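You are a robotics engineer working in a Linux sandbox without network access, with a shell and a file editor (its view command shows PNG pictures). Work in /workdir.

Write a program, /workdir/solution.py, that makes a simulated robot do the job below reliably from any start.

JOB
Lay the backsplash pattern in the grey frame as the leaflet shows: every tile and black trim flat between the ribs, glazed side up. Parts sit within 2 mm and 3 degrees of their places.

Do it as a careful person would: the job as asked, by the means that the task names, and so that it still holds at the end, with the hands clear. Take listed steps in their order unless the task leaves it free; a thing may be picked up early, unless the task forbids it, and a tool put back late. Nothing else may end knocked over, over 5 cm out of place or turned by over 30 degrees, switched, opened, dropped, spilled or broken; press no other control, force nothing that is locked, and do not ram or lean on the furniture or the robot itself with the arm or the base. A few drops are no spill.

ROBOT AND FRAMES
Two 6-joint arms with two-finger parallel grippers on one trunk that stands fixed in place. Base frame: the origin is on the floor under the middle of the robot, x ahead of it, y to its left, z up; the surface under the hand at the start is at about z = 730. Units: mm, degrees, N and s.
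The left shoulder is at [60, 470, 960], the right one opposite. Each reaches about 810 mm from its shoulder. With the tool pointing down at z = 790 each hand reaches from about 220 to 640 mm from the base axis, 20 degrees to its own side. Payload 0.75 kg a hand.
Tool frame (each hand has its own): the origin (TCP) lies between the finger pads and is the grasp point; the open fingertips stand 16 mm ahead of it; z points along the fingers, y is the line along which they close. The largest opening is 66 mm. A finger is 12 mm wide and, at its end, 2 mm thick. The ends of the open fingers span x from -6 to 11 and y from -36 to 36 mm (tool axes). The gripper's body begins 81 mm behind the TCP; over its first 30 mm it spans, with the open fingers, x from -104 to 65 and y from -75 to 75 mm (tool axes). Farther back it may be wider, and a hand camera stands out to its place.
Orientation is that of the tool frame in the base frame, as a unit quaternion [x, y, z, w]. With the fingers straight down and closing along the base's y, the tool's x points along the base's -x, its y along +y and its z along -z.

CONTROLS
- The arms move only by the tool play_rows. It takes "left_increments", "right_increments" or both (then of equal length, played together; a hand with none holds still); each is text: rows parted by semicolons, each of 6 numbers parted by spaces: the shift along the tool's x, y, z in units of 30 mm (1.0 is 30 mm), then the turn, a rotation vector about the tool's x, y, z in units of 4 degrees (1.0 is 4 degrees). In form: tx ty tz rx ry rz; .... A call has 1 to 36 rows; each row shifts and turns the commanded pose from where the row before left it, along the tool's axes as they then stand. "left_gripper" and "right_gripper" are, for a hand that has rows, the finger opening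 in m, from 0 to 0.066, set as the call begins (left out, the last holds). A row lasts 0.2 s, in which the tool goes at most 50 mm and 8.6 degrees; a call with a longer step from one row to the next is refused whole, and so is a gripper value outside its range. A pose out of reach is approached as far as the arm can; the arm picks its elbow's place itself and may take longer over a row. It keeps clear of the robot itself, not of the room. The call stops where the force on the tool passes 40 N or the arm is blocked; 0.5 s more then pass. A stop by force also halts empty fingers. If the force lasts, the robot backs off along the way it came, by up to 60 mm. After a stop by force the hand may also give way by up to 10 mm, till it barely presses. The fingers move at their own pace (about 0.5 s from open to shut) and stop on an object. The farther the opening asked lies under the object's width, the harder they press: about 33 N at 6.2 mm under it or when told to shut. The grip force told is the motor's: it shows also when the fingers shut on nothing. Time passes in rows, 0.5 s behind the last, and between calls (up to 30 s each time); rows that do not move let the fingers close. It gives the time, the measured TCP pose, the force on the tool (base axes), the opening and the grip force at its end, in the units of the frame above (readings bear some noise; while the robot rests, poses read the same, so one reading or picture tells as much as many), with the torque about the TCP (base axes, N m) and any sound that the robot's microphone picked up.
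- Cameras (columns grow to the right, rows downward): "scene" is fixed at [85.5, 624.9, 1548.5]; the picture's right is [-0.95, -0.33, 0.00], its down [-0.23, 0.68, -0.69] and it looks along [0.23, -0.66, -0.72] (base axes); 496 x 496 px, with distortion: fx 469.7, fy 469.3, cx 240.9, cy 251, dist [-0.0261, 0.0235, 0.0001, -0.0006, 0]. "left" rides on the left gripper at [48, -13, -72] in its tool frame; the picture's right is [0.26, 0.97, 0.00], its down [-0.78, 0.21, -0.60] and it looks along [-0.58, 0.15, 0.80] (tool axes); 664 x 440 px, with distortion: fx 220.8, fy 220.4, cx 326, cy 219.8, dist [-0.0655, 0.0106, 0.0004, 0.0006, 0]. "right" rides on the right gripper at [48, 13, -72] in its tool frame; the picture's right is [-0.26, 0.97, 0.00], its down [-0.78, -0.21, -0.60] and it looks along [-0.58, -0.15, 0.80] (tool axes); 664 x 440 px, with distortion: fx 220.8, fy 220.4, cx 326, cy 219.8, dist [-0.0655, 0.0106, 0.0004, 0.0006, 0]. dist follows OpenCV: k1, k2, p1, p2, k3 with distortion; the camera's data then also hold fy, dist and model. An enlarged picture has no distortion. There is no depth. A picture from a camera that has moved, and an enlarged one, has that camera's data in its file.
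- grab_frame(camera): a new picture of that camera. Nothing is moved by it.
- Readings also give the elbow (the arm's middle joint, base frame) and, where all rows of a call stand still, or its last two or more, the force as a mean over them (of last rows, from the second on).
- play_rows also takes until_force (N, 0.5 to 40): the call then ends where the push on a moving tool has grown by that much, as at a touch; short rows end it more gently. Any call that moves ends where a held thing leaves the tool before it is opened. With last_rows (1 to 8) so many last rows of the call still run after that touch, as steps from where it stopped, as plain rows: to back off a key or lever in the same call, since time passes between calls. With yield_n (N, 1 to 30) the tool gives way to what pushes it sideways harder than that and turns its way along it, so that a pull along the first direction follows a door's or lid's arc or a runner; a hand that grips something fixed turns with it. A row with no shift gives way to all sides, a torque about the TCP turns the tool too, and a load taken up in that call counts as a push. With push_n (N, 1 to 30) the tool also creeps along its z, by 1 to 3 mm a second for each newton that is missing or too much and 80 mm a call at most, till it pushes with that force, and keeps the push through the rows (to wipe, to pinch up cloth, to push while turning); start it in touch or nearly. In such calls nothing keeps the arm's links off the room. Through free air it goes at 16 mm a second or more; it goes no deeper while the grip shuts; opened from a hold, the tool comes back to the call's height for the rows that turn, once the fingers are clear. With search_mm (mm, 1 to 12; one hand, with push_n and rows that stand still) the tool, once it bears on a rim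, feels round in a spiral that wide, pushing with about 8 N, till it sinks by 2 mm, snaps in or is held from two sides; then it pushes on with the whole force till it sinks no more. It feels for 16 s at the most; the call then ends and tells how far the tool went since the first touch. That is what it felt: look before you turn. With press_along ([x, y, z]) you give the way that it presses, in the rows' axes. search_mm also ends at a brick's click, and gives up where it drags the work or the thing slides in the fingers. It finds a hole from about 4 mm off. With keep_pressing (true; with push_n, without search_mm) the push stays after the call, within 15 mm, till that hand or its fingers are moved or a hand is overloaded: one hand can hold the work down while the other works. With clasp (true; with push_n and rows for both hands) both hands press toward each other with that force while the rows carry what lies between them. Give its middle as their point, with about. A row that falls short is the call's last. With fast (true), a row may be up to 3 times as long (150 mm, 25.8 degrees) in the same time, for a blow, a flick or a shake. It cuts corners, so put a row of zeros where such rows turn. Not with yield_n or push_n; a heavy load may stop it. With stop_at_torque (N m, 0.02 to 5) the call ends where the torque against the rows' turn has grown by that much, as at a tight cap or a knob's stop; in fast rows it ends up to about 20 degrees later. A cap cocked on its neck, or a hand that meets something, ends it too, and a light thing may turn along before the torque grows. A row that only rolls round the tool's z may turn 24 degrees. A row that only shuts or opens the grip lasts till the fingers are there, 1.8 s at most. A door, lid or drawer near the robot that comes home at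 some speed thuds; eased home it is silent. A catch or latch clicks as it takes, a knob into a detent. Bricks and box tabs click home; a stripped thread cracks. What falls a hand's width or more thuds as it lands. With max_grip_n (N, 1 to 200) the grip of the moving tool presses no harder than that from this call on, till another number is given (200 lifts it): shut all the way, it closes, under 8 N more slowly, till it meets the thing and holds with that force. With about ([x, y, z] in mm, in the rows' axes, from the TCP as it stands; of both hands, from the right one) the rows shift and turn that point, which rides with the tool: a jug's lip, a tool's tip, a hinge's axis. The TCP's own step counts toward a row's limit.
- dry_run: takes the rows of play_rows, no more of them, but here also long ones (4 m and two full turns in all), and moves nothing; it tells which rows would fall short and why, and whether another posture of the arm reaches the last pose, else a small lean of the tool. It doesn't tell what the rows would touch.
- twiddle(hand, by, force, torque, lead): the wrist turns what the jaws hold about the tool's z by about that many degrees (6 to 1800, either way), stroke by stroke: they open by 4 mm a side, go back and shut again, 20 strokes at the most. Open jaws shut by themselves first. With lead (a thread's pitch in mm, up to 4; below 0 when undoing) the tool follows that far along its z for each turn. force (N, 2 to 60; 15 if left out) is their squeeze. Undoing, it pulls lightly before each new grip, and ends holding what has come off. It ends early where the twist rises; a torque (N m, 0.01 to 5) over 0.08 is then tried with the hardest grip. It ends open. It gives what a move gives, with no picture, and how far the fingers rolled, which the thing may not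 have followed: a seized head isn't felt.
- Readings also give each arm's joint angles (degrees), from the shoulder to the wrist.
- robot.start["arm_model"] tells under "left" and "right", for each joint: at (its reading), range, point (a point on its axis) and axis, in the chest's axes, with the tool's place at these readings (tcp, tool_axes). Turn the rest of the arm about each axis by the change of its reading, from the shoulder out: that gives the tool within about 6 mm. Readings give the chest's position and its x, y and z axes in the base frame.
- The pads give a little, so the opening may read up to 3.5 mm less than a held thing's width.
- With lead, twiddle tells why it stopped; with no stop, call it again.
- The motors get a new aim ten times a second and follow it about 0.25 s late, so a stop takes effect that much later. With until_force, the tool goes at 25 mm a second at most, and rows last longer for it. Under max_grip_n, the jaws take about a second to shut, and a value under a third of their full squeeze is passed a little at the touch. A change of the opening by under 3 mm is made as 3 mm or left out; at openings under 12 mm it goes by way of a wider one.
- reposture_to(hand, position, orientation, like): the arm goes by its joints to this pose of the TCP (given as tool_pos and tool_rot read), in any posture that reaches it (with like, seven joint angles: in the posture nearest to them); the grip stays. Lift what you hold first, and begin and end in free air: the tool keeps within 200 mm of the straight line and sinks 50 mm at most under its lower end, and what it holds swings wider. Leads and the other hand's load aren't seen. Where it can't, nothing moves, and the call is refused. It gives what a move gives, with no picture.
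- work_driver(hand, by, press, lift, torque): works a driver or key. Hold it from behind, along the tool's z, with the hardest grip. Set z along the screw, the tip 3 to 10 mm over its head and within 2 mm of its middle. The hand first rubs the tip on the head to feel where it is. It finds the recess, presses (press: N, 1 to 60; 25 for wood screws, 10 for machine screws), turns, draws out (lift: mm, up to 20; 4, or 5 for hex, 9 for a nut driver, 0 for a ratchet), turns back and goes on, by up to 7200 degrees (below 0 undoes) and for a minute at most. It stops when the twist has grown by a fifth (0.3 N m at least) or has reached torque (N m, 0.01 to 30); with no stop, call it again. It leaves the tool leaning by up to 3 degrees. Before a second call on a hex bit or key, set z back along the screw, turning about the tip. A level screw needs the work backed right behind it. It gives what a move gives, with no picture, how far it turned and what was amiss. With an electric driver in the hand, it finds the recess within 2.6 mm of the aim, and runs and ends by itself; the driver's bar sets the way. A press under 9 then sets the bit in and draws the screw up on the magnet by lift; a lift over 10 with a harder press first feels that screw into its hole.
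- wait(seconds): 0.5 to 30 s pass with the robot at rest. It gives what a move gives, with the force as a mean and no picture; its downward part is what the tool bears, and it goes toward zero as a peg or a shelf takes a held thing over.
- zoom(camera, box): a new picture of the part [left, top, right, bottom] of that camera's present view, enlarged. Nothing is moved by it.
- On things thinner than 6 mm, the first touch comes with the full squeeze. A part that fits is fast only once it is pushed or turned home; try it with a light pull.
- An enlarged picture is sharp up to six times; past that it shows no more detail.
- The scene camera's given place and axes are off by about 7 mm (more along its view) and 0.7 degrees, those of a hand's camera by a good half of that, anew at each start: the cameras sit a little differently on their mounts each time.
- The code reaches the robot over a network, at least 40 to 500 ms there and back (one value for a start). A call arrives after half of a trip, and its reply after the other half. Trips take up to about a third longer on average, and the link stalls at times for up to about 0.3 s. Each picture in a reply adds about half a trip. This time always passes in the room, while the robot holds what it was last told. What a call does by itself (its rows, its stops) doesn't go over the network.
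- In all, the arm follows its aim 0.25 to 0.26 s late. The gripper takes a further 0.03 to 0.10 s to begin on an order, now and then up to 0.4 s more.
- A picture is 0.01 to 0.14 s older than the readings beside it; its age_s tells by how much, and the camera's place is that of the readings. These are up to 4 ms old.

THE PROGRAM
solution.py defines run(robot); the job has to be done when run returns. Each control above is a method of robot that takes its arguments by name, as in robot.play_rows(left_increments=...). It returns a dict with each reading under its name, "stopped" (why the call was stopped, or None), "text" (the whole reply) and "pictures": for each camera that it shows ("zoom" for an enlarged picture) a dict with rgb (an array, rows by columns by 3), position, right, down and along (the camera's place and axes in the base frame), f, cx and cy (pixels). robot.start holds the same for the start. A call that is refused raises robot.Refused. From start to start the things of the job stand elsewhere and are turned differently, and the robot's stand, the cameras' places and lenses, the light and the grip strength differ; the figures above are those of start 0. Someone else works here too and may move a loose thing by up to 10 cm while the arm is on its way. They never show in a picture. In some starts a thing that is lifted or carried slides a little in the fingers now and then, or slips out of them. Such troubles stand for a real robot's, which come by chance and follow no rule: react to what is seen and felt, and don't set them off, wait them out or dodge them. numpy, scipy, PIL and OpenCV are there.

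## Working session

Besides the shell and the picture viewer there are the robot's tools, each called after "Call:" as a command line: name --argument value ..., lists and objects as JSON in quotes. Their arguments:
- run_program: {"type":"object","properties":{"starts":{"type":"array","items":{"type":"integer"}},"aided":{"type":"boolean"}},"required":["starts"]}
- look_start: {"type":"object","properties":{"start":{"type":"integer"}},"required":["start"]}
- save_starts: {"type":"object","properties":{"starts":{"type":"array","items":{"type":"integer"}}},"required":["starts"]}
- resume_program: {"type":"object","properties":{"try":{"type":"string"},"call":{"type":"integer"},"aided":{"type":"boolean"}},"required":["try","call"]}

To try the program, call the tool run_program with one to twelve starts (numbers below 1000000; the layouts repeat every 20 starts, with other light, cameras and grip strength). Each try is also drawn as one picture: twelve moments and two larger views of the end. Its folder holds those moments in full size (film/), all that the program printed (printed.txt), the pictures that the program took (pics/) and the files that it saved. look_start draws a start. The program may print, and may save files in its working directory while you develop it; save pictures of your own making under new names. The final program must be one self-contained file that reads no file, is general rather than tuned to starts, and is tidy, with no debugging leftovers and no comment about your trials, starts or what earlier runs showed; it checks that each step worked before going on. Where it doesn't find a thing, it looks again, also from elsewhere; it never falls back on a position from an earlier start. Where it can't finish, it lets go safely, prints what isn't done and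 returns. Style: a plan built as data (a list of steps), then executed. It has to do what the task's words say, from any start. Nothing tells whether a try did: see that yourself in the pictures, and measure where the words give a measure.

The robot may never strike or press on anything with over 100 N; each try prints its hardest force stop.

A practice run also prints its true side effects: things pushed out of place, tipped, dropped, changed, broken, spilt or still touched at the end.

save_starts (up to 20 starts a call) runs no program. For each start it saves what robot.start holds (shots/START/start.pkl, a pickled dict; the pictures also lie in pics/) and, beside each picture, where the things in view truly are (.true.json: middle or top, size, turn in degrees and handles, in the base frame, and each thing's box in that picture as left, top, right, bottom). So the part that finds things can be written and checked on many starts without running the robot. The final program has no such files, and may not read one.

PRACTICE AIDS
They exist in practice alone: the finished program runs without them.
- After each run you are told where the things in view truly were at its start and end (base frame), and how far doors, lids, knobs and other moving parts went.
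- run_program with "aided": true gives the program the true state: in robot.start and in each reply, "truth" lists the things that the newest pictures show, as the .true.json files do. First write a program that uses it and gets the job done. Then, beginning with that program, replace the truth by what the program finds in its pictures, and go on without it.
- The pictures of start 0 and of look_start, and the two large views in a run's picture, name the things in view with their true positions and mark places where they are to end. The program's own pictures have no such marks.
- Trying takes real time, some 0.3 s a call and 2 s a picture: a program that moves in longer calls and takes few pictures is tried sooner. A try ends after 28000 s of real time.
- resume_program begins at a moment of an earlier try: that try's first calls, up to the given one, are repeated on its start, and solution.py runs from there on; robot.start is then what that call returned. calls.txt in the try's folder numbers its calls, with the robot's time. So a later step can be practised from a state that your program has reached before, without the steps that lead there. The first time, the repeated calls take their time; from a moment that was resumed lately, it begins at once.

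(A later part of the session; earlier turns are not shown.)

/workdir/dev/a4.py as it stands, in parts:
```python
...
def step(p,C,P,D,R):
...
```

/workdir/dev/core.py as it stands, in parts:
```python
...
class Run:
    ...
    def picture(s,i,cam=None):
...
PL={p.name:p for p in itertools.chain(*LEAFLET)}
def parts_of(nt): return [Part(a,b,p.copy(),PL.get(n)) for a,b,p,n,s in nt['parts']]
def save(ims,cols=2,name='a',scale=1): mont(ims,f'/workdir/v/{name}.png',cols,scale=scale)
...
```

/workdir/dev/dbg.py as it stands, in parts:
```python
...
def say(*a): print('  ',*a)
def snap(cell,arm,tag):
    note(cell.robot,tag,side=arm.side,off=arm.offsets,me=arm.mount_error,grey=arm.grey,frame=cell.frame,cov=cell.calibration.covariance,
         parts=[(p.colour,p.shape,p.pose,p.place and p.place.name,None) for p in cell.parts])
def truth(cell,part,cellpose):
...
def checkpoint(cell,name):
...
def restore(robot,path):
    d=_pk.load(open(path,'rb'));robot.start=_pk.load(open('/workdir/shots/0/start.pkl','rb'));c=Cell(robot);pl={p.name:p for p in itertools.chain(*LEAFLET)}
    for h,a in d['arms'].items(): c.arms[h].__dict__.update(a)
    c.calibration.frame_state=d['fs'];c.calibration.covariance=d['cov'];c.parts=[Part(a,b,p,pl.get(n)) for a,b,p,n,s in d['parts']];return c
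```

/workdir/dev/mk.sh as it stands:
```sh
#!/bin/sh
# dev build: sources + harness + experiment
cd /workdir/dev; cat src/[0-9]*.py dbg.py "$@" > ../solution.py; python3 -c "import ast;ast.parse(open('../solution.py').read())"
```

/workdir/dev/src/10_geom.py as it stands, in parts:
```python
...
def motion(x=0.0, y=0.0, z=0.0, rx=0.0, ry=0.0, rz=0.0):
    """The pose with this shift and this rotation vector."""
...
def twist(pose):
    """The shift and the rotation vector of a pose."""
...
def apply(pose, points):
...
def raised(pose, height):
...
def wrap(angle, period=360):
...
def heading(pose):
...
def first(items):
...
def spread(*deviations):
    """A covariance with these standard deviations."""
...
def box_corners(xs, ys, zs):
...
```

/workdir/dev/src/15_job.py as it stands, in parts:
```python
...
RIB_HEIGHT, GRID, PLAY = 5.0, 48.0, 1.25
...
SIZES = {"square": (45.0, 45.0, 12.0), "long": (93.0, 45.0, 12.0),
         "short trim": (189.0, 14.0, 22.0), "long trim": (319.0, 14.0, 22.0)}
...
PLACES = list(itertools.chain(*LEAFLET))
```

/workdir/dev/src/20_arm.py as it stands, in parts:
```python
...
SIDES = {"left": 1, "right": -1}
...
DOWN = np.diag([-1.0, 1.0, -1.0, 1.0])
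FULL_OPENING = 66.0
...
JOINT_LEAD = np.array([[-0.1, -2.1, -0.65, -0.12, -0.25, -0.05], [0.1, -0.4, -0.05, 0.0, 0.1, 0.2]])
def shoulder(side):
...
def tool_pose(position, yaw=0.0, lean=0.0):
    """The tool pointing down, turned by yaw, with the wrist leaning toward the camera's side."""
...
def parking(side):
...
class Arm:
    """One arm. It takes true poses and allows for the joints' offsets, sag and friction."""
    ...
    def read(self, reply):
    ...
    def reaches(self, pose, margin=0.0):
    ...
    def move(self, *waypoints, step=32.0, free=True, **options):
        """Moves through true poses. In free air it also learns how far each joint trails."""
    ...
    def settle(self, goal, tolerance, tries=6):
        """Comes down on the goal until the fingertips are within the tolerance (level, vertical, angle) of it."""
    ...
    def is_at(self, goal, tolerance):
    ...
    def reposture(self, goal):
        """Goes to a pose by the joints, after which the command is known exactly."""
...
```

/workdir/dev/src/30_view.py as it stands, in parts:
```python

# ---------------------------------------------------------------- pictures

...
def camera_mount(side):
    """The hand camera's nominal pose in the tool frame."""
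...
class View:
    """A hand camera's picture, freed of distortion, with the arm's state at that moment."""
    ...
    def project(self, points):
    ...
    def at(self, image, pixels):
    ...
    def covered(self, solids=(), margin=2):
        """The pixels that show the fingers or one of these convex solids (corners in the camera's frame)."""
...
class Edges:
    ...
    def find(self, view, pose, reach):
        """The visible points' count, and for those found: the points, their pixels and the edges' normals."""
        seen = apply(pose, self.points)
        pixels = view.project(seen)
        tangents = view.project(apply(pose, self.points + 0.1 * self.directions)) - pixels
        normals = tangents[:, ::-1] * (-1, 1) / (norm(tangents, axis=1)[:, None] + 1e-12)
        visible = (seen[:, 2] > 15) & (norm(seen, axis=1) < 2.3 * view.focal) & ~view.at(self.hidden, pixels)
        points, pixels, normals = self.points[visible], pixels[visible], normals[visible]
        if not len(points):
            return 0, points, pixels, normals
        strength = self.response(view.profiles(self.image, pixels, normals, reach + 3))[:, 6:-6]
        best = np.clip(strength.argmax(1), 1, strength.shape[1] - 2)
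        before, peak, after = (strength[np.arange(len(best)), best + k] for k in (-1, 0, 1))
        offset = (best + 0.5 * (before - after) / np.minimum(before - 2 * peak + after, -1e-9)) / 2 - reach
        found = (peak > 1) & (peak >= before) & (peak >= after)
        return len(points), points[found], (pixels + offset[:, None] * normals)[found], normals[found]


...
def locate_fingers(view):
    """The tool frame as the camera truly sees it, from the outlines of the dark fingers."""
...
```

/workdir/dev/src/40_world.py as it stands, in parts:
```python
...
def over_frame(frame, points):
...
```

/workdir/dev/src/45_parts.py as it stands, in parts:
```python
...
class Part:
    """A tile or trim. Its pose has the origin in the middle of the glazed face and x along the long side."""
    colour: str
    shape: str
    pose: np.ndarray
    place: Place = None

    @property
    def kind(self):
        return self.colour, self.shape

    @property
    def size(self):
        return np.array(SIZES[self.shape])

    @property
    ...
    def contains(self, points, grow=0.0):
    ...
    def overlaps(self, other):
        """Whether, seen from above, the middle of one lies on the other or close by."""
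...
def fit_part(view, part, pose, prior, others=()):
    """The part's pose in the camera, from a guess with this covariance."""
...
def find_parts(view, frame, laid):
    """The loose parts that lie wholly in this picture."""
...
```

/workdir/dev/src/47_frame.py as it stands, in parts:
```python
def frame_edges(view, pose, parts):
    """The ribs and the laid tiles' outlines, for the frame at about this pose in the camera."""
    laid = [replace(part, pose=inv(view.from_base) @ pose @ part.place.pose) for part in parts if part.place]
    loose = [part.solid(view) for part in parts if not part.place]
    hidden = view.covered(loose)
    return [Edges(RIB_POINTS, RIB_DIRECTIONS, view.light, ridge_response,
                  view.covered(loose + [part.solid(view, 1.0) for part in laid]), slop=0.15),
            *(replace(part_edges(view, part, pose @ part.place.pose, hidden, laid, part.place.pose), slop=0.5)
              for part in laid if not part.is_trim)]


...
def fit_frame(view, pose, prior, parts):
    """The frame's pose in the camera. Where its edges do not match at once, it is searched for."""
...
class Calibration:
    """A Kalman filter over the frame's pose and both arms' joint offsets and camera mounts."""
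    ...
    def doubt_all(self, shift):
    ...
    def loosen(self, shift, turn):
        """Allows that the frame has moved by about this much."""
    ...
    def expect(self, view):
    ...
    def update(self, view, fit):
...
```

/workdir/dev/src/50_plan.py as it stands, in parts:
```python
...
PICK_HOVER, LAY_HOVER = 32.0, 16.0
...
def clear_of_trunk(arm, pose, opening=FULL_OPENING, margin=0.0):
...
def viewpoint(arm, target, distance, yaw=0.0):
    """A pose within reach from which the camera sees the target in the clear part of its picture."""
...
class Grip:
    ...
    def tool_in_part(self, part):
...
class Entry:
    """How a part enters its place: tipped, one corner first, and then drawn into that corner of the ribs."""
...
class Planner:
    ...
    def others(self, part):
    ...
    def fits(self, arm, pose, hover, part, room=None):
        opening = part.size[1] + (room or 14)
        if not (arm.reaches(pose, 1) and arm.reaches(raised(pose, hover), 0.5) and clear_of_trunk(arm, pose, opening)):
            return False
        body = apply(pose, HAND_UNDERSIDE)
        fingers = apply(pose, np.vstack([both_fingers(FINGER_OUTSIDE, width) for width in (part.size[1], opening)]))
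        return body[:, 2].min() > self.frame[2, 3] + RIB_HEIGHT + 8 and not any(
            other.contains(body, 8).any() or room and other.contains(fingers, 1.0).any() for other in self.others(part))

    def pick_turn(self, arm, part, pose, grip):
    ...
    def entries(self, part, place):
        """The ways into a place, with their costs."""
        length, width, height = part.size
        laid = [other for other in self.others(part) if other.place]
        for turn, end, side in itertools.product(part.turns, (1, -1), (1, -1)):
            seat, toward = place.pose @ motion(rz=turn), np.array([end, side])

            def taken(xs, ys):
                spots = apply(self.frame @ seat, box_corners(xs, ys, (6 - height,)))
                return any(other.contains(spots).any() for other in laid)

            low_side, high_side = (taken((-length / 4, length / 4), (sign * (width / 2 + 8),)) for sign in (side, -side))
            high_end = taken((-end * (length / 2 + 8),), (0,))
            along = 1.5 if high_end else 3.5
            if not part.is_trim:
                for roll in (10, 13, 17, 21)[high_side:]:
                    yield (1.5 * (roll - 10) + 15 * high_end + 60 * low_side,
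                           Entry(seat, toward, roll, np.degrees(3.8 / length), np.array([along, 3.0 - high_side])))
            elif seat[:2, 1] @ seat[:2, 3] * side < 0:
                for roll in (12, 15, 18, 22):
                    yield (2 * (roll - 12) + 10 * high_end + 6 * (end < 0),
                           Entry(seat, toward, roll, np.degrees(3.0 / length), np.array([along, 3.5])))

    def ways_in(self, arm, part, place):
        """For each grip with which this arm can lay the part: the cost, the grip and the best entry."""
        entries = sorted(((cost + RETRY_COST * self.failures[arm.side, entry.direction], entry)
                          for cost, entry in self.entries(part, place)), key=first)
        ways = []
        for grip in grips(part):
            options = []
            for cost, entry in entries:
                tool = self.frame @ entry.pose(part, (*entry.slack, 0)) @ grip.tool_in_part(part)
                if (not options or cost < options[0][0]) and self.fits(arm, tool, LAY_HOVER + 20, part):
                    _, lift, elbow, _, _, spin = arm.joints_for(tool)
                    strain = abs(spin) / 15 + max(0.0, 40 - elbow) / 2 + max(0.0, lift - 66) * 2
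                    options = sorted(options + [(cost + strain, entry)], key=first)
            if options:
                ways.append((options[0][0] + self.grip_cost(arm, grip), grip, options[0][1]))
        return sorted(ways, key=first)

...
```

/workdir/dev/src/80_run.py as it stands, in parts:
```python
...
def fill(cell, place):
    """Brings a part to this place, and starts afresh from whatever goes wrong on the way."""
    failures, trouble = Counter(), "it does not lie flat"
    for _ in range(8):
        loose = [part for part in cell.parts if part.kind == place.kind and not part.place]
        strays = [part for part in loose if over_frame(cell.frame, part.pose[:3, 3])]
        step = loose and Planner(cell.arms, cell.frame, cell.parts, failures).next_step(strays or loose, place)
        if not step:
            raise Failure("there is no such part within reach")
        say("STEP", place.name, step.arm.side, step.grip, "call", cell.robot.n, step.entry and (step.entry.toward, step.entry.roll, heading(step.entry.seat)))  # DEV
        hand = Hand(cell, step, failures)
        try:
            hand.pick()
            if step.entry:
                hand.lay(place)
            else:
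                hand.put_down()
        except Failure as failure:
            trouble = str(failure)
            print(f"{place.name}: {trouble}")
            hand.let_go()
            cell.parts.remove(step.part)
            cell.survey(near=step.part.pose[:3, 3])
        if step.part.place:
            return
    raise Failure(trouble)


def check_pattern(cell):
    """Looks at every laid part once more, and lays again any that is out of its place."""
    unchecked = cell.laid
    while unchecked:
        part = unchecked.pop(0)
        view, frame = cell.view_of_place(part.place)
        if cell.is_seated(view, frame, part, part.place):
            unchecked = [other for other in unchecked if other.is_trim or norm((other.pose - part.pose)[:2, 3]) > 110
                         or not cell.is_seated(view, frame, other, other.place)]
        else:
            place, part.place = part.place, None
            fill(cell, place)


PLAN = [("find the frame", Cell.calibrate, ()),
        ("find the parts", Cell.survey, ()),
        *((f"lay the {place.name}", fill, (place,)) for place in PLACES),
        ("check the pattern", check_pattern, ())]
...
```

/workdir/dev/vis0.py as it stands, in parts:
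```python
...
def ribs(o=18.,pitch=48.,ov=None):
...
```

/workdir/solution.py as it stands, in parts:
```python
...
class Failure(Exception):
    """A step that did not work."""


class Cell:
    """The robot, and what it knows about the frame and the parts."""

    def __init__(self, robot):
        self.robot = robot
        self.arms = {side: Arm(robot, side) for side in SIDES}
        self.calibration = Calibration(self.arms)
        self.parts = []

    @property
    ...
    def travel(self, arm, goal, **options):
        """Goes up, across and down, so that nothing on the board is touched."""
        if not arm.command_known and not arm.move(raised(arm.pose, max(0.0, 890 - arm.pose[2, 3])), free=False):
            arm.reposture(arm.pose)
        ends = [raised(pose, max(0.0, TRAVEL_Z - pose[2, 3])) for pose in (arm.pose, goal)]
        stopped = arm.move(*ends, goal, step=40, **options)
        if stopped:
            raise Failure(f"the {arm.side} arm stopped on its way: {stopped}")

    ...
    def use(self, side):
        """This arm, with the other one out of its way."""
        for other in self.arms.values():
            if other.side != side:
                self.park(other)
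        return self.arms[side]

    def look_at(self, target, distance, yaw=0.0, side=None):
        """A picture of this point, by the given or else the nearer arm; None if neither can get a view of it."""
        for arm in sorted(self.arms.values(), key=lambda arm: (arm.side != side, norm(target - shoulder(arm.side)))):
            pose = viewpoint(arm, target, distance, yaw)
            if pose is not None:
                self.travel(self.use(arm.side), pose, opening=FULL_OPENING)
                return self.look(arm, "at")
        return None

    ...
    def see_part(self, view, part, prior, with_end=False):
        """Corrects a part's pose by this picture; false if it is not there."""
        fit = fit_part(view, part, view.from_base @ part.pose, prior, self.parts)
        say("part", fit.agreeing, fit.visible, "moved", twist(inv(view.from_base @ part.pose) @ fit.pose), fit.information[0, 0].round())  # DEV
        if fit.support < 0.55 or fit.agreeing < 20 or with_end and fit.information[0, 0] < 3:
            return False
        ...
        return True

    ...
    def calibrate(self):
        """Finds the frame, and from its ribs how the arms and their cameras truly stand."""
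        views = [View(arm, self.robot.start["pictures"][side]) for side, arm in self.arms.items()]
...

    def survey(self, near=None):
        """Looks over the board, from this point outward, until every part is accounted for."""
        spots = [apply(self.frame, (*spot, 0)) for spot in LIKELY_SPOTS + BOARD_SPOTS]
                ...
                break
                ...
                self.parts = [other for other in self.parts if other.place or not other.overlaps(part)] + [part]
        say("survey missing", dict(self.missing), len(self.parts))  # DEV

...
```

View /workdir/v/a.png

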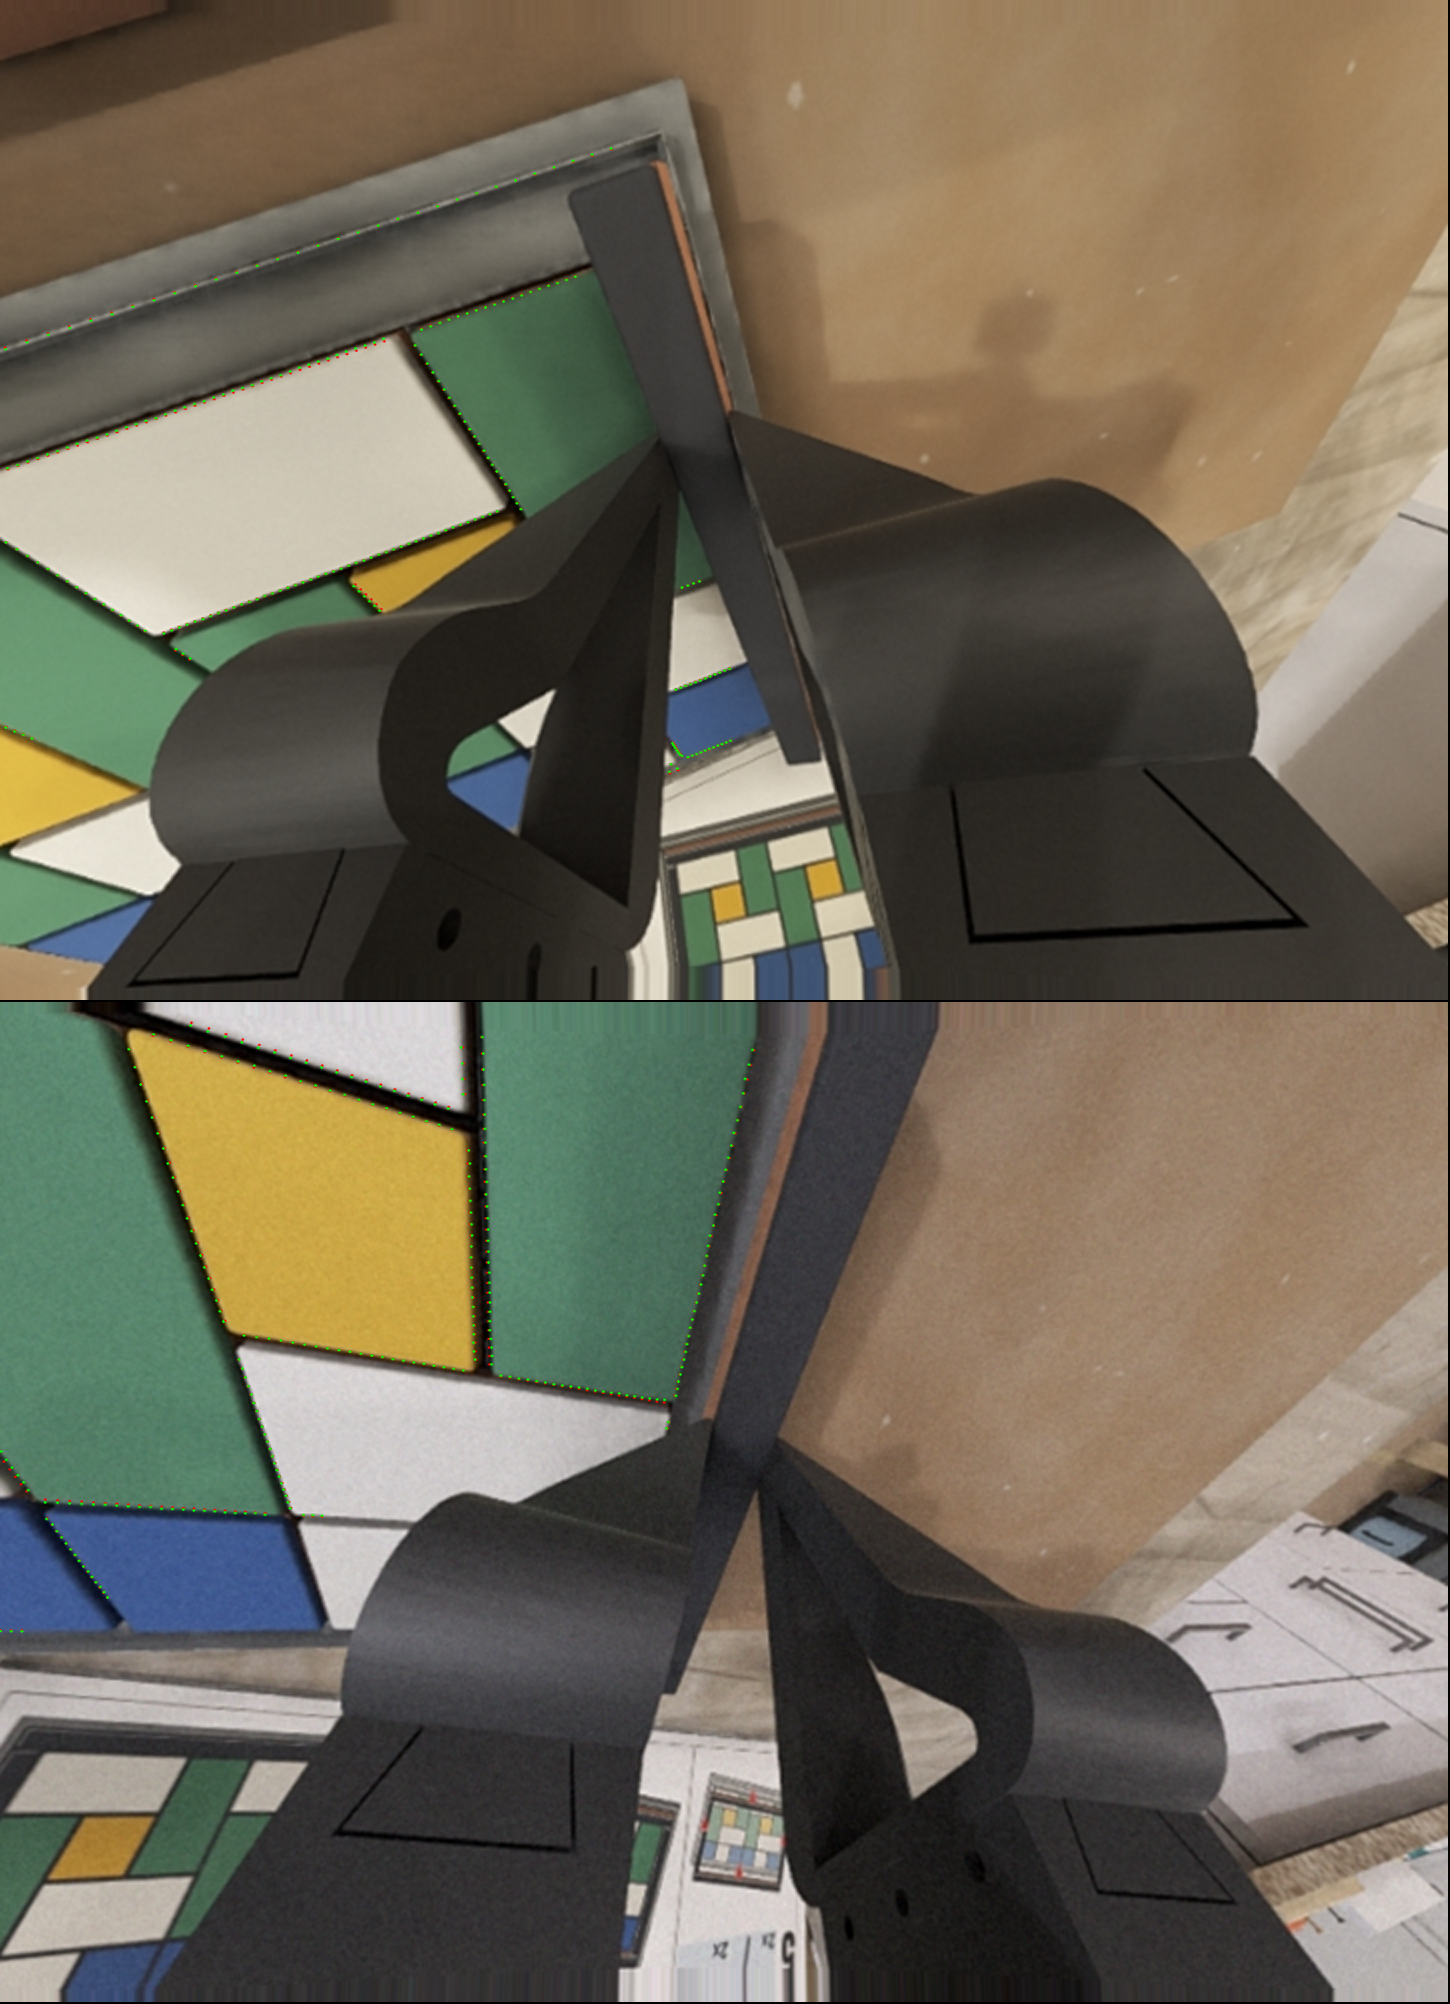

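```bash
cd /workdir/dev; python3 - <<'E'
def sub(f,a,b,n=1):
    s=open(f).read(); assert s.count(a)>=1,(f,a); open(f,'w').write(s.replace(a,b,n))
f='src/30_view.py'
sub(f,'''            return 0, points, pixels, normals
''','''            return 0, points, pixels, normals
        reach += round(2 * self.slop * view.focal / np.median(seen[visible, 2]))
''')
f='src/45_parts.py'
sub(f,'''    """A tile or trim. Its pose has the origin in the middle of the glazed face and x along the long side."""''','''    """A tile or trim. Its pose has the origin in the middle of the glazed face and x along the long side.
    Once it is laid it has a place, and a seat: its pose in the frame."""''')
sub(f,'''    place: Place = None
''','''    place: Place = None
    seat: np.ndarray = None
''')
f='src/47_frame.py'
sub(f,'part.place.pose','part.seat',10)
f='src/15_job.py'
E
cat > src/60_cell.py <<'E'

# ---------------------------------------------------------------- looking

TRAVEL_Z = 832.0
FLOOR_SPOTS = box_corners(np.arange(-1.5, 2) * GRID, np.arange(-2.5, 3) * GRID, (0,))
# The views for the calibration: the arm, the point of the frame, the distance and the hand's yaw. The first comes
# again at the end, which shows whether the frame has stayed where it was.
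CALIBRATION_VIEWS = [(side, (x, y * sign, 0), distance, yaw * sign) for side, sign in SIDES.items()
                     for x, y, distance, yaw in ((-40, 40, 200, -10), (-20, 70, 170, -70), (-60, 20, 150, 10))]
CALIBRATION_VIEWS += CALIBRATION_VIEWS[:1]
# Where the cameras look for loose parts, from the frame's middle: first the likely spots, then the whole board.
LIKELY_SPOTS = [(-110, 340), (-60, 250), (30, 330), (-170, -40), (-110, -340), (-60, -230), (10, -360)]
BOARD_SPOTS = list(itertools.product((-180, -60, 60), range(-420, 421, 105)))
# The board ends this far beyond the frame's middle; behind it stands the leaflet, with tiles pictured on it.
BOARD_END = 150.0
# How far a seated part's corners may seem to be from their places: along, across and in height.
SEATED = np.array([PLAY + 0.9, PLAY + 0.9, 2.4])


class Failure(Exception):
    """A step that did not work."""


class Cell:
    """The robot, and what it knows about the frame and the parts."""

    def __init__(self, robot):
        self.robot = robot
        self.arms = {side: Arm(robot, side) for side in SIDES}
        self.calibration = Calibration(self.arms)
        self.parts = []
        self.board_end = 0.0

    @property
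    def frame(self):
        return self.calibration.frame

    @property
    def laid(self):
        return [part for part in self.parts if part.place]

    @property
    def missing(self):
        return Counter(place.kind for place in PLACES) - Counter(part.kind for part in self.parts)

    def look(self, arm, tag=""):
        view = View(arm, self.robot.grab_frame(camera=arm.side)["pictures"][arm.side])
        snap(self, arm, tag)  # DEV
        return view

    def travel(self, arm, goal, **options):
        """Goes up, across and down, so that nothing on the board is touched."""
        ends = [raised(pose, max(0.0, TRAVEL_Z - pose[2, 3])) for pose in (arm.pose, goal)]
        stopped = arm.move(*ends, goal, step=40, **options)
        if stopped:
            raise Failure(f"the {arm.side} arm stopped on its way: {stopped}")

    def park(self, arm):
        if norm((arm.pose - parking(arm.side))[:3, 3]) > 30:
            self.travel(arm, parking(arm.side))

    def use(self, side):
        """This arm, with the other one out of its way."""
        for other in self.arms.values():
            if other.side != side:
                self.park(other)
        return self.arms[side]

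    def look_at(self, target, distance, yaws=(0,), side=None):
        """A picture of this point, by the given or else the nearer arm; None if neither can get a view of it."""
        for arm in sorted(self.arms.values(), key=lambda arm: (arm.side != side, norm(target - shoulder(arm.side)))):
            pose = viewpoint(arm, target, distance, yaws)
            if pose is not None:
                self.travel(self.use(arm.side), pose, opening=FULL_OPENING)
                return self.look(arm, "at")
        return None

    def see_frame(self, view, doubt=0.0):
        """The frame's pose in this picture, which also corrects the calibration. None if the frame is not where
        it is expected, or not within about doubt of there."""
        if view is None:
            return None
        pose, prior = self.calibration.expect(view)
        fit = fit_frame(view, pose, prior + spread(doubt, doubt, 0, 0, 0, doubt / 5), self.parts)
        say("frame", view.arm.side, fit.agreeing, fit.visible, "moved", twist(inv(pose) @ fit.pose))  # DEV
        surprise = np.abs(twist(inv(pose) @ fit.pose)[[0, 1, 5]])
        excess = (surprise - 3 * np.sqrt(np.diag(prior)[[0, 1, 5]])).max()
        if fit.support < 0.55 or fit.agreeing < 60 or excess > 3 and not doubt:
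            return None
        if excess > 0:
            self.calibration.loosen(norm(surprise[:2]), surprise[2])
        self.calibration.update(view, fit)
        for part in self.laid:
            part.pose = self.frame @ part.seat
        return inv(view.from_base) @ fit.pose

    def find_frame(self):
        """Searches for the frame from high above, in case it has been moved."""
        for spot in ((-20, 0, 0), (-20, 90, 0), (-20, -90, 0), (-100, 0, 0)):
            if self.see_frame(self.look_at(apply(self.frame, spot), 300), doubt=50) is not None:
                return
        raise Failure("the frame is not to be found")

    def see_part(self, view, part, prior, with_end=False):
        """Corrects a part's pose by this picture; false if it is not there."""
        fit = fit_part(view, part, view.from_base @ part.pose, prior, self.parts)
        say("part", fit.agreeing, fit.visible, "moved", twist(inv(view.from_base @ part.pose) @ fit.pose), fit.information[0, 0].round())  # DEV
        if fit.support < 0.55 or fit.agreeing < 20 or with_end and fit.information[0, 0] < 10:
            return False
        part.pose = inv(view.from_base) @ fit.pose
        return True

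    def confirm_seat(self, view, frame, part, place):
        """Whether this picture, with the frame's pose in it, shows the part flat in its place. If so, it is laid."""
        if frame is None or not self.see_part(view, part, spread(2, 2, 2, 3, 3, 2)):
            return False
        corners, error = part.corners()[::2], part.error(frame @ place.pose)
        say("SEAT", place.name, np.abs(apply(error, corners) - corners).max(0), twist(error), truth(self, part, place.pose))  # DEV
        if np.any(np.abs(apply(error, corners) - corners) > SEATED):
            return False
        home = view.from_base @ frame @ place.pose
        flat = inv(home) @ fit_part(view, part, home, spread(1, 1, 0.05, 0.05, 0.05, 1), self.parts).pose
        part.place, part.seat = place, place.pose @ motion(*np.clip(flat[:2, 3], -PLAY, PLAY), rz=heading(flat))
        part.pose = self.frame @ part.seat
        return True

    def view_of_place(self, place, side=None):
        """A picture that shows the whole of a place, and the frame's pose in it. A trim lies across the picture."""
        yaws = [heading(self.frame) + wrap(place.yaw + turn) for turn in (90, -90)] if "trim" in place.shape else (0,)
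        view = self.look_at(apply(self.frame, (place.x, place.y, 10)), 110 + 0.4 * SIZES[place.shape][0], yaws, side)
        return view, self.see_frame(view)

    def calibrate_by(self, side, spot, distance, yaw):
        view = self.look_at(apply(self.frame, spot), distance, (yaw,), side)
        seen = self.see_frame(view) is not None
        if seen and view.arm.grey is None:
            floor = view.project(apply(view.from_base @ self.frame, FLOOR_SPOTS))
            view.arm.grey = np.median(view.at(view.rgb, floor[~view.at(view.covered(), floor)]), 0)
        return seen

    def calibrate(self):
        """Finds the frame, and from its ribs how the arms and their cameras truly stand."""
        views = [View(arm, self.robot.start["pictures"][side]) for side, arm in self.arms.items()]
        for view in views:
            view.arm.mount_error = twist(camera_mount(view.arm.side) @ locate_fingers(view).pose)
        seen = inv(views[0].from_base) @ fit_frame(views[0], *self.calibration.expect(views[0]), []).pose
        self.calibration.frame_state[:2] = seen[:2, 3]
        self.calibration.doubt_all(20)
        for arm in self.arms.values():
            arm.reposture(parking(arm.side))
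        for _ in range(4):
            if all(self.calibrate_by(*view) for view in CALIBRATION_VIEWS):
                self.board_end = max(seen[0, 3], self.frame[0, 3]) + BOARD_END
                return
            self.calibration.doubt_all(20)
            self.find_frame()
        raise Failure("the views of the frame do not agree")

    def survey(self, near=None):
        """Looks over the board, from this point outward, until every part is accounted for."""
        spots = [apply(self.frame, (*spot, 0)) for spot in LIKELY_SPOTS + BOARD_SPOTS]
        if near is not None:
            spots = sorted(spots + [near], key=lambda spot: norm(spot - near))
        for spot in spots:
            if not self.missing:
                break
            view = self.look_at(spot, 330)
            for part in find_parts(view, self.frame, self.laid) if view else ():
                say("   found", part.colour, part.shape, twist(part.pose))  # DEV
                if part.pose[0, 3] < self.board_end:
                    self.parts = [other for other in self.parts if other.place or not other.overlaps(part)] + [part]
        say("survey missing", dict(self.missing), len(self.parts))  # DEV

E
grep -n "def viewpoint" -A 10 src/50_plan.py
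```

```text
29:def viewpoint(arm, target, distance, yaw=0.0):
30-    """A pose within reach from which the camera sees the target in the clear part of its picture."""
31-    aim = camera_mount(arm.side)[:3, 3] + distance * np.array([-0.2, 0.0, 0.98])
32-    bearing = np.degrees(np.arctan2(*(target - shoulder(arm.side))[1::-1]))
33-    options = [(abs(lean) + 25 * swing, tool_pose(target, yaw + swing * wrap(bearing - yaw), lean) @ motion(*-aim))
34-               for lean in range(-20, 55, 5) for swing in (0, 0.25, 0.5, 0.75, 1)]
35-    poses = [pose for _, pose in sorted(options, key=lambda option: option[0])]
36-    return next((pose for pose in poses if arm.reaches(pose, 4) and clear_of_trunk(arm, pose, margin=30)), None)
37-
38-
39-@dataclass(frozen=True)
```

```bash
cd /workdir/dev; python3 - <<'E'
def sub(f,a,b,n=1):
    s=open(f).read(); assert s.count(a)>=1,(f,a); open(f,'w').write(s.replace(a,b,n))
f='src/50_plan.py'
sub(f,'def viewpoint(arm, target, distance, yaw=0.0):','def viewpoint(arm, target, distance, yaws):')
sub(f,'''    options = [(abs(lean) + 25 * swing, tool_pose(target, yaw + swing * wrap(bearing - yaw), lean) @ motion(*-aim))
''','''    yaw = min(yaws, key=lambda yaw: abs(wrap(bearing - yaw)))
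    options = [(abs(lean) + 25 * swing, tool_pose(target, yaw + swing * wrap(bearing - yaw), lean) @ motion(*-aim))
''')
sub(f,'''    poses = [pose for _, pose in sorted(options, key=lambda option: option[0])]
''','''    poses = [pose for _, pose in sorted(options, key=first)]
''')
sub(f,'''        return body[:, 2].min() > self.frame[2, 3] + RIB_HEIGHT + 8 and not any(
            other.contains(body, 8).any() or room and other.contains(fingers, 1.0).any() for other in self.others(part))
''','''        crest = self.frame[2, 3] + RIB_HEIGHT
        if body[:, 2].min() < crest + 8 or np.any(over_frame(self.frame, fingers) & (fingers[:, 2] < crest - 4)):
            return False
        return not any(other.contains(body, 8).any() or room and other.contains(fingers, 1.0).any()
                       for other in self.others(part))
''')
sub(f,'Entry(seat, toward, roll, np.degrees(3.0 / length), np.array([along, 3.5]))','Entry(seat, toward, roll, np.degrees(4.0 / length), np.array([along + 2.5, 3.5]))')
sub(f,'max(0.0, 40 - elbow) / 2','max(0.0, 55 - elbow)')
f='src/80_run.py'
sub(f,'cell.is_seated','cell.confirm_seat',5)
sub(f,'''        except Failure as failure:
            trouble = str(failure)
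            print(f"{place.name}: {trouble}")
            hand.let_go()
            cell.parts.remove(step.part)
''','''        except (Failure, cell.robot.Refused) as failure:
            trouble = str(failure)
            print(f"{place.name}: {trouble}")
            hand.let_go()
            cell.parts.remove(step.part)
            cell.find_frame()
''')
f='dbg.py'
sub(f,"p.place and p.place.name,None)","p.place and p.place.name,p.seat)",5)
sub(f,"c.parts=[Part(a,b,p,pl.get(n)) for a,b,p,n,s in d['parts']];return c","""c.parts=[Part(a,b,p,pl.get(n),s if s is not None or not n else pl[n].pose) for a,b,p,n,s in d['parts']];c.board_end=c.frame[0,3]+150
    for a in c.arms.values():
        if a.__dict__.pop('command_known',None) is not None: a.leads=JOINT_LEAD.copy()
    return c""")
sub('core.py',"Part(a,b,p.copy(),PL.get(n))","Part(a,b,p.copy(),PL.get(n),s if s is not None or not n else PL[n].pose)")
E
cat > src/70_hand.py <<'E'

# ---------------------------------------------------------------- handling

class Hand:
    """An arm at work on one step."""

    def __init__(self, cell, step, failures):
        self.cell, self.step, self.part, self.failures = cell, step, step.part, failures
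        self.arm = cell.use(step.arm.side)
        self.frame, self.origin, self.in_tool = cell.frame, None, None

    @property
    def holds(self):
        return abs(self.arm.opening - (self.part.size[1] - 1)) < 2.5 + abs(self.step.grip.roll) / 8

    def tool_for(self, pose):
        return pose @ inv(self.in_tool)

    def follow(self):
        if self.in_tool is not None:
            self.part.pose = self.arm.pose @ self.in_tool

    def move(self, *waypoints, **options):
        stopped = self.arm.move(*waypoints, **options)
        self.follow()
        if stopped:
            raise Failure(f"the {self.arm.side} arm stopped: {stopped}")

    def carry(self, goal):
        try:
            self.cell.travel(self.arm, goal)
        finally:
            self.follow()

    def approach(self):
        """Comes down toward the part, measuring it on the way; of a trim, one end is looked at first."""
        cell, arm, part, grip = self.cell, self.arm, self.part, self.step.grip
        in_frame = over_frame(cell.frame, part.pose[:3, 3]) and part.pose[2, 3] < cell.frame[2, 3] + part.size[2] + 8
        prior = spread(2 if in_frame else 8, 8, 2, 0.3, 0.2, 3) if part.is_trim else spread(8, 8, 3, 0.7, 0.7, 3)

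        def find(with_end=False):
            if not cell.see_part(cell.look(arm, "pick"), part, prior, with_end):
                raise Failure("the part is no longer where it was seen")

        over_end = raised(part.pose @ replace(grip, offset=30 - part.size[0] / 2).tool_in_part(part), 50)
        if part.is_trim and not in_frame and arm.reaches(over_end):
            cell.travel(arm, over_end, opening=part.size[1] + grip.room)
            find(with_end=True)
            prior[0, 0] = 0.3
            self.move(self.grasp(50), self.grasp(PICK_HOVER))
        else:
            cell.travel(arm, self.grasp(PICK_HOVER), opening=part.size[1] + grip.room)
        find()
        prior[:2, :2] = np.minimum(prior[:2, :2], 9)
        self.move(self.grasp(12))
        find()

    def grasp(self, height=0.0):
        return raised(self.part.pose @ self.step.grip.tool_in_part(self.part), height)

    def pick(self):
        arm, part = self.arm, self.part
        part.pose = part.pose @ motion(rz=self.step.turn)
        self.approach()
        arm.settle(self.grasp(), (2.5, 1.2, 2.0))
        say("grasp miss", twist(inv(self.grasp()) @ arm.pose))  # DEV
        reached = arm.is_at(self.grasp(), (5.0, 2.5, 4.0))
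        if reached:
            arm.grip(0)
        if not (reached and self.holds):
            self.failures[arm.side, self.step.grip] += 1
            raise Failure("the fingers did not get hold of the part")
        held, self.origin = inv(arm.pose) @ part.pose, arm.pose
        self.in_tool = motion(held[0, 3], 0, held[2, 3], ry=np.degrees(np.arctan2(-held[0, 2], -held[2, 2]))) @ DOWN
        self.move(raised(arm.pose, 25))
        self.see_held(self.cell.look(arm, "lifted"))

    def see_held(self, view):
        """Corrects how the part sits between the fingers."""
        prior = spread(3, 0.7, 1.0, 0.7, 1.5, 0.7) if self.part.is_trim else spread(3, 0.7, 2, 1, 3, 1)
        fit = fit_part(view, self.part, view.from_tool @ self.in_tool, prior)
        say("held", fit.agreeing, fit.visible, "moved", twist(inv(view.from_tool @ self.in_tool) @ fit.pose), self.arm.opening)  # DEV
        if fit.support > 0.5:
            self.in_tool = inv(view.from_tool) @ fit.pose
        self.follow()

    def look(self, tag="", at_part=True):
        """Measures the frame, and the held part in the same picture; false if the frame does not show in it."""
        if not self.holds:
            raise Failure("the part has left the fingers")
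        view = self.cell.look(self.arm, tag)
        if at_part:
            self.see_held(view)
        frame = self.cell.see_frame(view)
        self.frame = self.cell.frame if frame is None else frame
        self.follow()
        return frame is not None

    def release(self):
        self.arm.grip(self.part.size[1] + (14 if self.part.is_trim else 8))
        self.in_tool = None
        self.move(raised(self.arm.pose, 35), step=12, free=False)

    def let_go(self):
        """After a failure: puts back what is still held, and comes clear."""
        if self.in_tool is not None and self.holds:
            self.carry(raised(self.origin, LAY_HOVER))
            self.move(self.origin, step=6, free=False)
        self.release()

    def put_down(self):
        rest = self.step.rest
        self.carry(raised(self.tool_for(rest), LAY_HOVER))
        if over_frame(self.frame, rest[:3, 3]):
            self.look("rest")
        self.move(raised(self.tool_for(rest), 5))
        self.move(raised(self.tool_for(rest), -2), free=False, step=4)
        self.release()
        self.part.pose = rest

    def tool_at(self, gap, **tipping):
        return self.tool_for(self.frame @ replace(self.step.entry, **tipping).pose(self.part, gap))

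    def gap(self):
        """How far the part is from home in its corner of the ribs: along, across and above."""
        entry = self.step.entry
        corner = entry.corner(self.part)
        edge = np.array([corner, corner * (-1, 1, 1)])
        gaps = (apply(inv(self.frame @ entry.seat) @ self.part.pose, edge) - edge) * (*-entry.toward, 1)
        return np.array([gaps[0, 0], gaps[:, 1].max(), gaps[:, 2].min()])

    def land(self, height):
        """Lowers the part beside its corner of the ribs."""
        slack = self.step.entry.slack
        self.arm.settle(self.tool_at((*slack, 9)), (1.5, 2.0, 0.8), tries=3)
        self.follow()
        say("gap above", self.gap())  # DEV
        self.move(self.tool_at((*slack, height)), step=4, free=False)
        self.look("landed", at_part=not self.part.is_trim)
        say("gap landed", self.gap(), twist(inv(self.frame @ self.step.entry.pose(self.part, (0, 0, 0))) @ self.part.pose)[3:], self.arm.lead)  # DEV

    def insert_tile(self):
        """Lands a tile and slides it home in small steps, barely touching. True once a picture shows it there."""
        self.land(0.5)
        home, urge = np.array([0.5, 0.5, 2.5]), np.zeros(3)
        for _ in range(10):
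            gap = self.gap()
            if gap[:2].min() < -3:
                return False
            if np.all(gap < home):
                self.look("seated")
                say("gap seated", self.gap())  # DEV
                if np.all(self.gap() < home + 0.3) and self.gap()[:2].min() > -3:
                    return True
                continue
            apart = gap > home
            aim = np.where(apart, np.maximum(gap - 3, -0.7) - urge, np.clip(gap, -1.3, 0) - 0.2)
            aim[2] = 0.8 - urge[2]
            if gap[2] > 4 and urge[2] < 2:
                aim[:2] = np.clip(gap[:2], 1.2, self.step.entry.slack)
            self.move(self.tool_at(aim), step=3, free=False)
            stuck = apart & (self.gap() > gap - 0.4)
            urge = np.where(stuck, np.minimum(urge + 0.8, 3.2), urge * apart / 2)
            home += 0.15 * stuck
            say("gap", self.gap(), "aimed", aim, twist(inv(self.frame @ self.step.entry.pose(self.part, gap)) @ self.part.pose)[3:], self.arm.lead)  # DEV
        return False

    def insert_trim(self):
        """Lands a trim and presses it lightly while it is pushed to the rib at its end, and then across, coming
        level and upright on the way. True if it has sunk to the floor."""
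        self.land(-1.0)
        urge = 4.0
        for _ in range(6):
            before = self.gap()[0]
            self.move(self.tool_at((before - urge, 2.0, -2.0)), step=2, free=False)
            along = self.gap()[0]
            say("gap along", self.gap(), urge, self.arm.lead)  # DEV
            if along < -5:
                return False
            if along > before - 0.6:
                if along < 1.0 or urge > 5 and along < 4:
                    break
                urge = min(urge + 1.5, 7.0)
        for urge in (2.5, 4.0):
            self.move(self.tool_at((along - 1.5, 2.0, -2.0), pitch=0), self.tool_at((along - 1.5, -urge, -2.0), pitch=0),
                      self.tool_at((along - 1.0, -urge, -2.0), pitch=0, roll=2), step=1.5, free=False)
            say("gap across", self.gap(), twist(inv(self.frame @ self.step.entry.seat) @ self.part.pose), self.arm.lead)  # DEV
            if np.all(self.gap()[1:] < (2.0, 1.8)):
                return True
        return False

    def lookout(self):
        """The tool's pose above the place. A trim is held farther in, where it stands out against the tiles."""
        entry = self.step.entry
        if not self.part.is_trim:
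            return self.tool_at((*entry.slack, LAY_HOVER))
        along = -40 * entry.toward[0] * bool(self.step.grip.offset)
        poses = [self.tool_at((along * share, -40 * share, LAY_HOVER + 18)) for share in (1, 0.6, 0)]
        return next((pose for pose in poses if self.arm.reaches(pose, 1) and clear_of_trunk(self.arm, pose, 14)), poses[-1])

    def lay(self, place):
        """Puts the part into its place, lets go and looks whether it lies flat."""
        cell, part, entry = self.cell, self.part, self.step.entry
        for attempt in range(3):
            if part.is_trim or not attempt:
                self.carry(self.lookout())
                if not self.look("hover"):
                    raise Failure("the frame is no longer where it was seen")
            if part.is_trim:
                self.move(self.tool_at((*entry.slack, LAY_HOVER + 14)))
            if self.insert_trim() if part.is_trim else self.insert_tile():
                break
        self.release()
        part.pose = cell.frame @ entry.seat
        view = None if part.is_trim else cell.look(self.arm, "laid")
        if not (cell.confirm_seat(view, cell.see_frame(view), part, place)
                or cell.confirm_seat(*cell.view_of_place(place, self.arm.side), part, place)):
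            self.failures[self.arm.side, entry.direction] += 1
            say("NOT SEATED")  # DEV

E
cat > e10.py <<'E'

def main(robot):
    import glob
    d=RESUME
    robot.n=_pk.load(open(d,'rb'))['n']
    cell=restore(robot,d)
    k=int(d.split('cp_')[1].split('.')[0])
    for number,(name,action,arguments) in list(enumerate(PLAN))[k+1:]:
        try:
            action(cell,*arguments);checkpoint(cell,number)
        except Failure as f:
            print('Could not',name,f);break
    for arm in cell.arms.values(): cell.park(arm)
E
cat > res.sh <<'E'
#!/bin/sh
# ./res.sh TRY K : build a program that goes on from checkpoint K of that try
cd /workdir/dev; echo "RESUME='/workdir/runs/$1/cp_$2.pkl'" > /tmp/r.py; ./mk.sh /tmp/r.py ${3:-e10.py}; grep "checkpoint $2 " ../runs/$1/printed.txt
E
chmod +x res.sh; ./res.sh 015_start0 17; sed -n 533,538p ../runs/015_start0/calls.txt | cut -c1-100; cat t10.py | head -40
```

```text
checkpoint 17 call 536
533 660.7 s grab_frame
534 665.5 s play_rows
535 666.9 s play_rows
536 667.0 s grab_frame
537 669.9 s play_rows
538 670.0 s grab_frame
from core import *
def world(fx,fy,fyaw=0):
    F=motion(fx,fy,754,rz=fyaw);P=[]
    def add(c,s,x,y,yaw=0): P.append(Part(c,s,motion(fx+x,fy+y,742+SIZES[s][2],rz=yaw)))
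    for c,x,y in(('white',-168,239),('white',-50,239),('green',68,239),('green',-168,322),('white',-50,322),('green',68,322),('green',-50,405),('white',68,405)): add(c,'long',x,y)
    for c,x,y in(('blue',-170,-325),('blue',-90,-325),('yellow',-10,-325),('blue',70,-325),('blue',-170,-405),('yellow',-90,-405),('white',-10,-405),('white',70,-405)): add(c,'square',x,y)
    for y in(-207,-253): add('black','short trim',-5,y)
    for x in(-156,-201): add('black','long trim',x,0,90)
    return F,P
if __name__=='__main__':
  arms={h:Arm(FakeRobot(shot(0)),h) for h in SIDES}
  for fx,fy in eval(sys.argv[1]):
    F,P=world(fx,fy);print('==',fx,fy)
    for place in PLACES:
        t=time.time();out='';c=[p for p in P if not p.place and p.kind==place.kind]
        for k in range(3):
            s=Planner(arms,F,P,Counter()).next_step(c,place)
            if not s: out+=' NONE';c[0].pose=F@place.pose;c[0].place=place;break
            g=s.grip;out+=f' | {s.arm.side} {g.lean}/{g.offset}/{g.roll}/{g.room}'
            if s.entry:
                e=s.entry;out+=f' roll {e.roll} yaw {heading(e.seat):.0f} to {e.toward} q {s.arm.joints_for(F@e.pose(s.part,(0,0,0))@g.tool_in_part(s.part)).round()[[1,2,4,5]]}';s.part.pose=F@place.pose;s.part.place=place;break
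            s.part.pose=s.rest;out+=f' at {twist(inv(F)@s.rest)[[0,1,2,5]].round()}';c=[s.part]
        if len(sys.argv)>2 or 'trim' in place.name or 'NONE' in out or ' at ' in out: print(f'{place.name[-22:]:22s} {time.time()-t:4.1f}s',out)
```

```bash
cd /workdir/dev; sed -i 's/s.part.place=place;break/s.part.place=place;s.part.seat=place.pose;break/' t10.py; timeout 500 python3 t10.py "[(405,-60),(455,40),(505,-10),(555,90)]" | cut -c1-210
```

```text
== 405 -60
ile at row 3, column 4  0.6s  | left 0/0/0.0/14.0 at [-72.  60.  24.   0.] | right 0/0/0.0/14.0 roll 13 yaw 0 to [ 1 -1] q [36. 94. 44. 37.]
ile at row 2, column 6  0.5s  | left 0/0/0.0/14.0 at [-72.  60.  24.   0.] | right 0/0/0.0/14.0 roll 13 yaw 0 to [ 1 -1] q [ 32. 101.  43.  21.]
left trim               0.3s  | right 8/-45/0.0/14.0 roll 15 yaw 0 to [ 1 -1] q [58. 48. 57. 62.]
right trim              0.2s  | right 0/0/0.0/14.0 roll 12 yaw 0 to [1 1] q [37. 90. 62. 46.]
far trim                0.3s  | right 0/0/0.0/14.0 roll 12 yaw 90 to [1 1] q [ 59.  46.  67. -41.]
near trim               1.3s  | left 0/0/15/8.0 at [-161.    0.   10.   90.] | right 0/0/0.0/14.0 roll 12 yaw 90 to [ 1 -1] q [ 43.  78.  67. -39.]
== 455 40
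ile at row 1, column 1  1.2s  | right 0/0/0.0/14.0 at [-84. -48.  17.  90.] | left 0/0/0.0/14.0 roll 10 yaw 0 to [1 1] q [ 54.  56.  69. -25.]
ile at row 1, column 2  0.9s  | right 0/0/0.0/14.0 at [-84. -48.  17.  90.] | left 0/0/0.0/14.0 roll 10 yaw -90 to [-1 -1] q [52. 62. 56. 50.]
ile at row 1, column 3  1.1s  | right 0/0/0.0/14.0 at [-84. -48.  17.  90.] | left 8/0/0.0/14.0 roll 10 yaw -90 to [-1 -1] q [55. 56. 53. 53.]
ile at row 2, column 6  0.6s  | left 0/0/0.0/14.0 at [-72. -36.  24.   0.] | right 0/0/0.0/14.0 roll 13 yaw 0 to [ 1 -1] q [48. 69. 57. 33.]
left trim               0.7s  | right 0/0/0.0/14.0 at [-48. -36.  34.  90.] | left 0/0/0.0/14.0 roll 12 yaw 0 to [ 1 -1] q [ 45.  73.  70. -43.]
right trim              0.2s  | right 0/0/0.0/14.0 roll 12 yaw 0 to [1 1] q [57. 49. 83. 47.]
far trim                0.4s  | left 8/-55/0.0/14.0 roll 12 yaw -90 to [ 1 -1] q [57. 50. 59. 52.]
near trim               0.3s  | left 0/0/0.0/14.0 roll 12 yaw -90 to [1 1] q [52. 60. 76. 41.]
== 505 -10
ile at row 1, column 1  1.1s  | right 0/0/0.0/14.0 at [-84.   0.  17.  90.] | left 8/0/0.0/14.0 roll 10 yaw 0 to [-1  1] q [ 58.  51.  55. -34.]
ile at row 1, column 2  0.9s  | right 0/0/0.0/14.0 at [-84.   0.  17.  90.] | left 8/0/0.0/14.0 roll 21 yaw -90 to [-1 -1] q [57. 53. 46. 49.]
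ile at row 2, column 4  1.1s  | left 0/0/0.0/14.0 at [-72.  24.  24.   0.] | right 8/0/0.0/14.0 roll 17 yaw 90 to [1 1] q [ 56.  54.  54. -42.]
ile at row 3, column 4  1.6s  | left 0/0/0.0/14.0 at [-72.  24.  24.   0.] | right 8/0/0.0/14.0 roll 13 yaw 0 to [ 1 -1] q [50. 65. 52. 43.]
ile at row 2, column 6  0.9s  | left 0/0/0.0/14.0 at [-72.  12.  24. 180.] | right 0/0/0.0/14.0 roll 13 yaw 0 to [ 1 -1] q [50. 65. 61. 26.]
left trim               1.1s  | right 0/0/0.0/14.0 at [-48. -12.  34. -90.] | left 0/-45/0.0/14.0 roll 12 yaw 0 to [ 1 -1] q [ 53.  58.  78. -45.]
right trim              0.2s  | right 0/0/0.0/14.0 roll 12 yaw 0 to [1 1] q [59. 47. 83. 40.]
far trim                0.5s  | right 16/-110/0.0/14.0 roll 15 yaw 90 to [1 1] q [ 58.  49.  52. -64.]
near trim               0.3s  | right 0/-55/0.0/14.0 roll 12 yaw 90 to [ 1 -1] q [ 56.  53.  80. -45.]
== 555 90
ile at row 1, column 1  1.5s  | right 22/0/0.0/14.0 at [-84. -48.  17.  90.] | left 8/0/0.0/14.0 roll 10 yaw 0 to [-1  1] q [ 56.  53.  55. -21.]
ile at row 1, column 2  1.4s  | right 22/0/0.0/14.0 at [-84. -48.  17.  90.] | left 0/0/0.0/14.0 roll 21 yaw -90 to [-1 -1] q [57. 53. 50. 55.]
ile at row 1, column 3  1.5s  | right 16/0/0.0/14.0 at [-36. -96.  17.  30.] | left 22/0/0.0/14.0 roll 17 yaw -90 to [-1 -1] q [59. 52. 44. 80.]
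ile at row 1, column 4  1.0s  | right 16/0/0.0/14.0 at [-36. -96.  17.  30.] | left 22/0/0.0/14.0 roll 21 yaw -90 to [-1 -1] q [63. 45. 42. 72.]
ile at row 1, column 5  1.0s  | right 16/0/0.0/14.0 at [-36. -96.  17.  30.] | left 35/0/0.0/14.0 roll 21 yaw 0 to [-1  1] q [ 64.  47.  29. -67.]
ile at row 3, column 2  1.9s  | right 22/0/0.0/14.0 at [-84. -48.  17.  90.] | left 0/0/0.0/14.0 roll 13 yaw 0 to [1 1] q [ 54.  58.  67. -22.]
ile at row 2, column 6  1.5s  | left 8/0/0.0/14.0 at [-60. -48.  24. -90.] | right 31/0/0.0/14.0 roll 13 yaw 0 to [ 1 -1] q [56. 57. 39. 60.]
left trim               1.5s  | right 16/-45/0.0/14.0 at [-48. -60.  34.  90.] | left 0/-45/0.0/14.0 roll 12 yaw 0 to [ 1 -1] q [ 48.  67.  72. -35.]
right trim              0.4s  | right 31/-45/0.0/14.0 roll 12 yaw 0 to [1 1] q [58. 52. 63. 63.]
far trim                0.6s  | left 0/-110/0.0/14.0 roll 22 yaw -90 to [ 1 -1] q [61. 44. 56. 56.]
near trim               0.5s  | left 8/0/0.0/14.0 roll 12 yaw -90 to [1 1] q [56. 53. 76. 54.]
```

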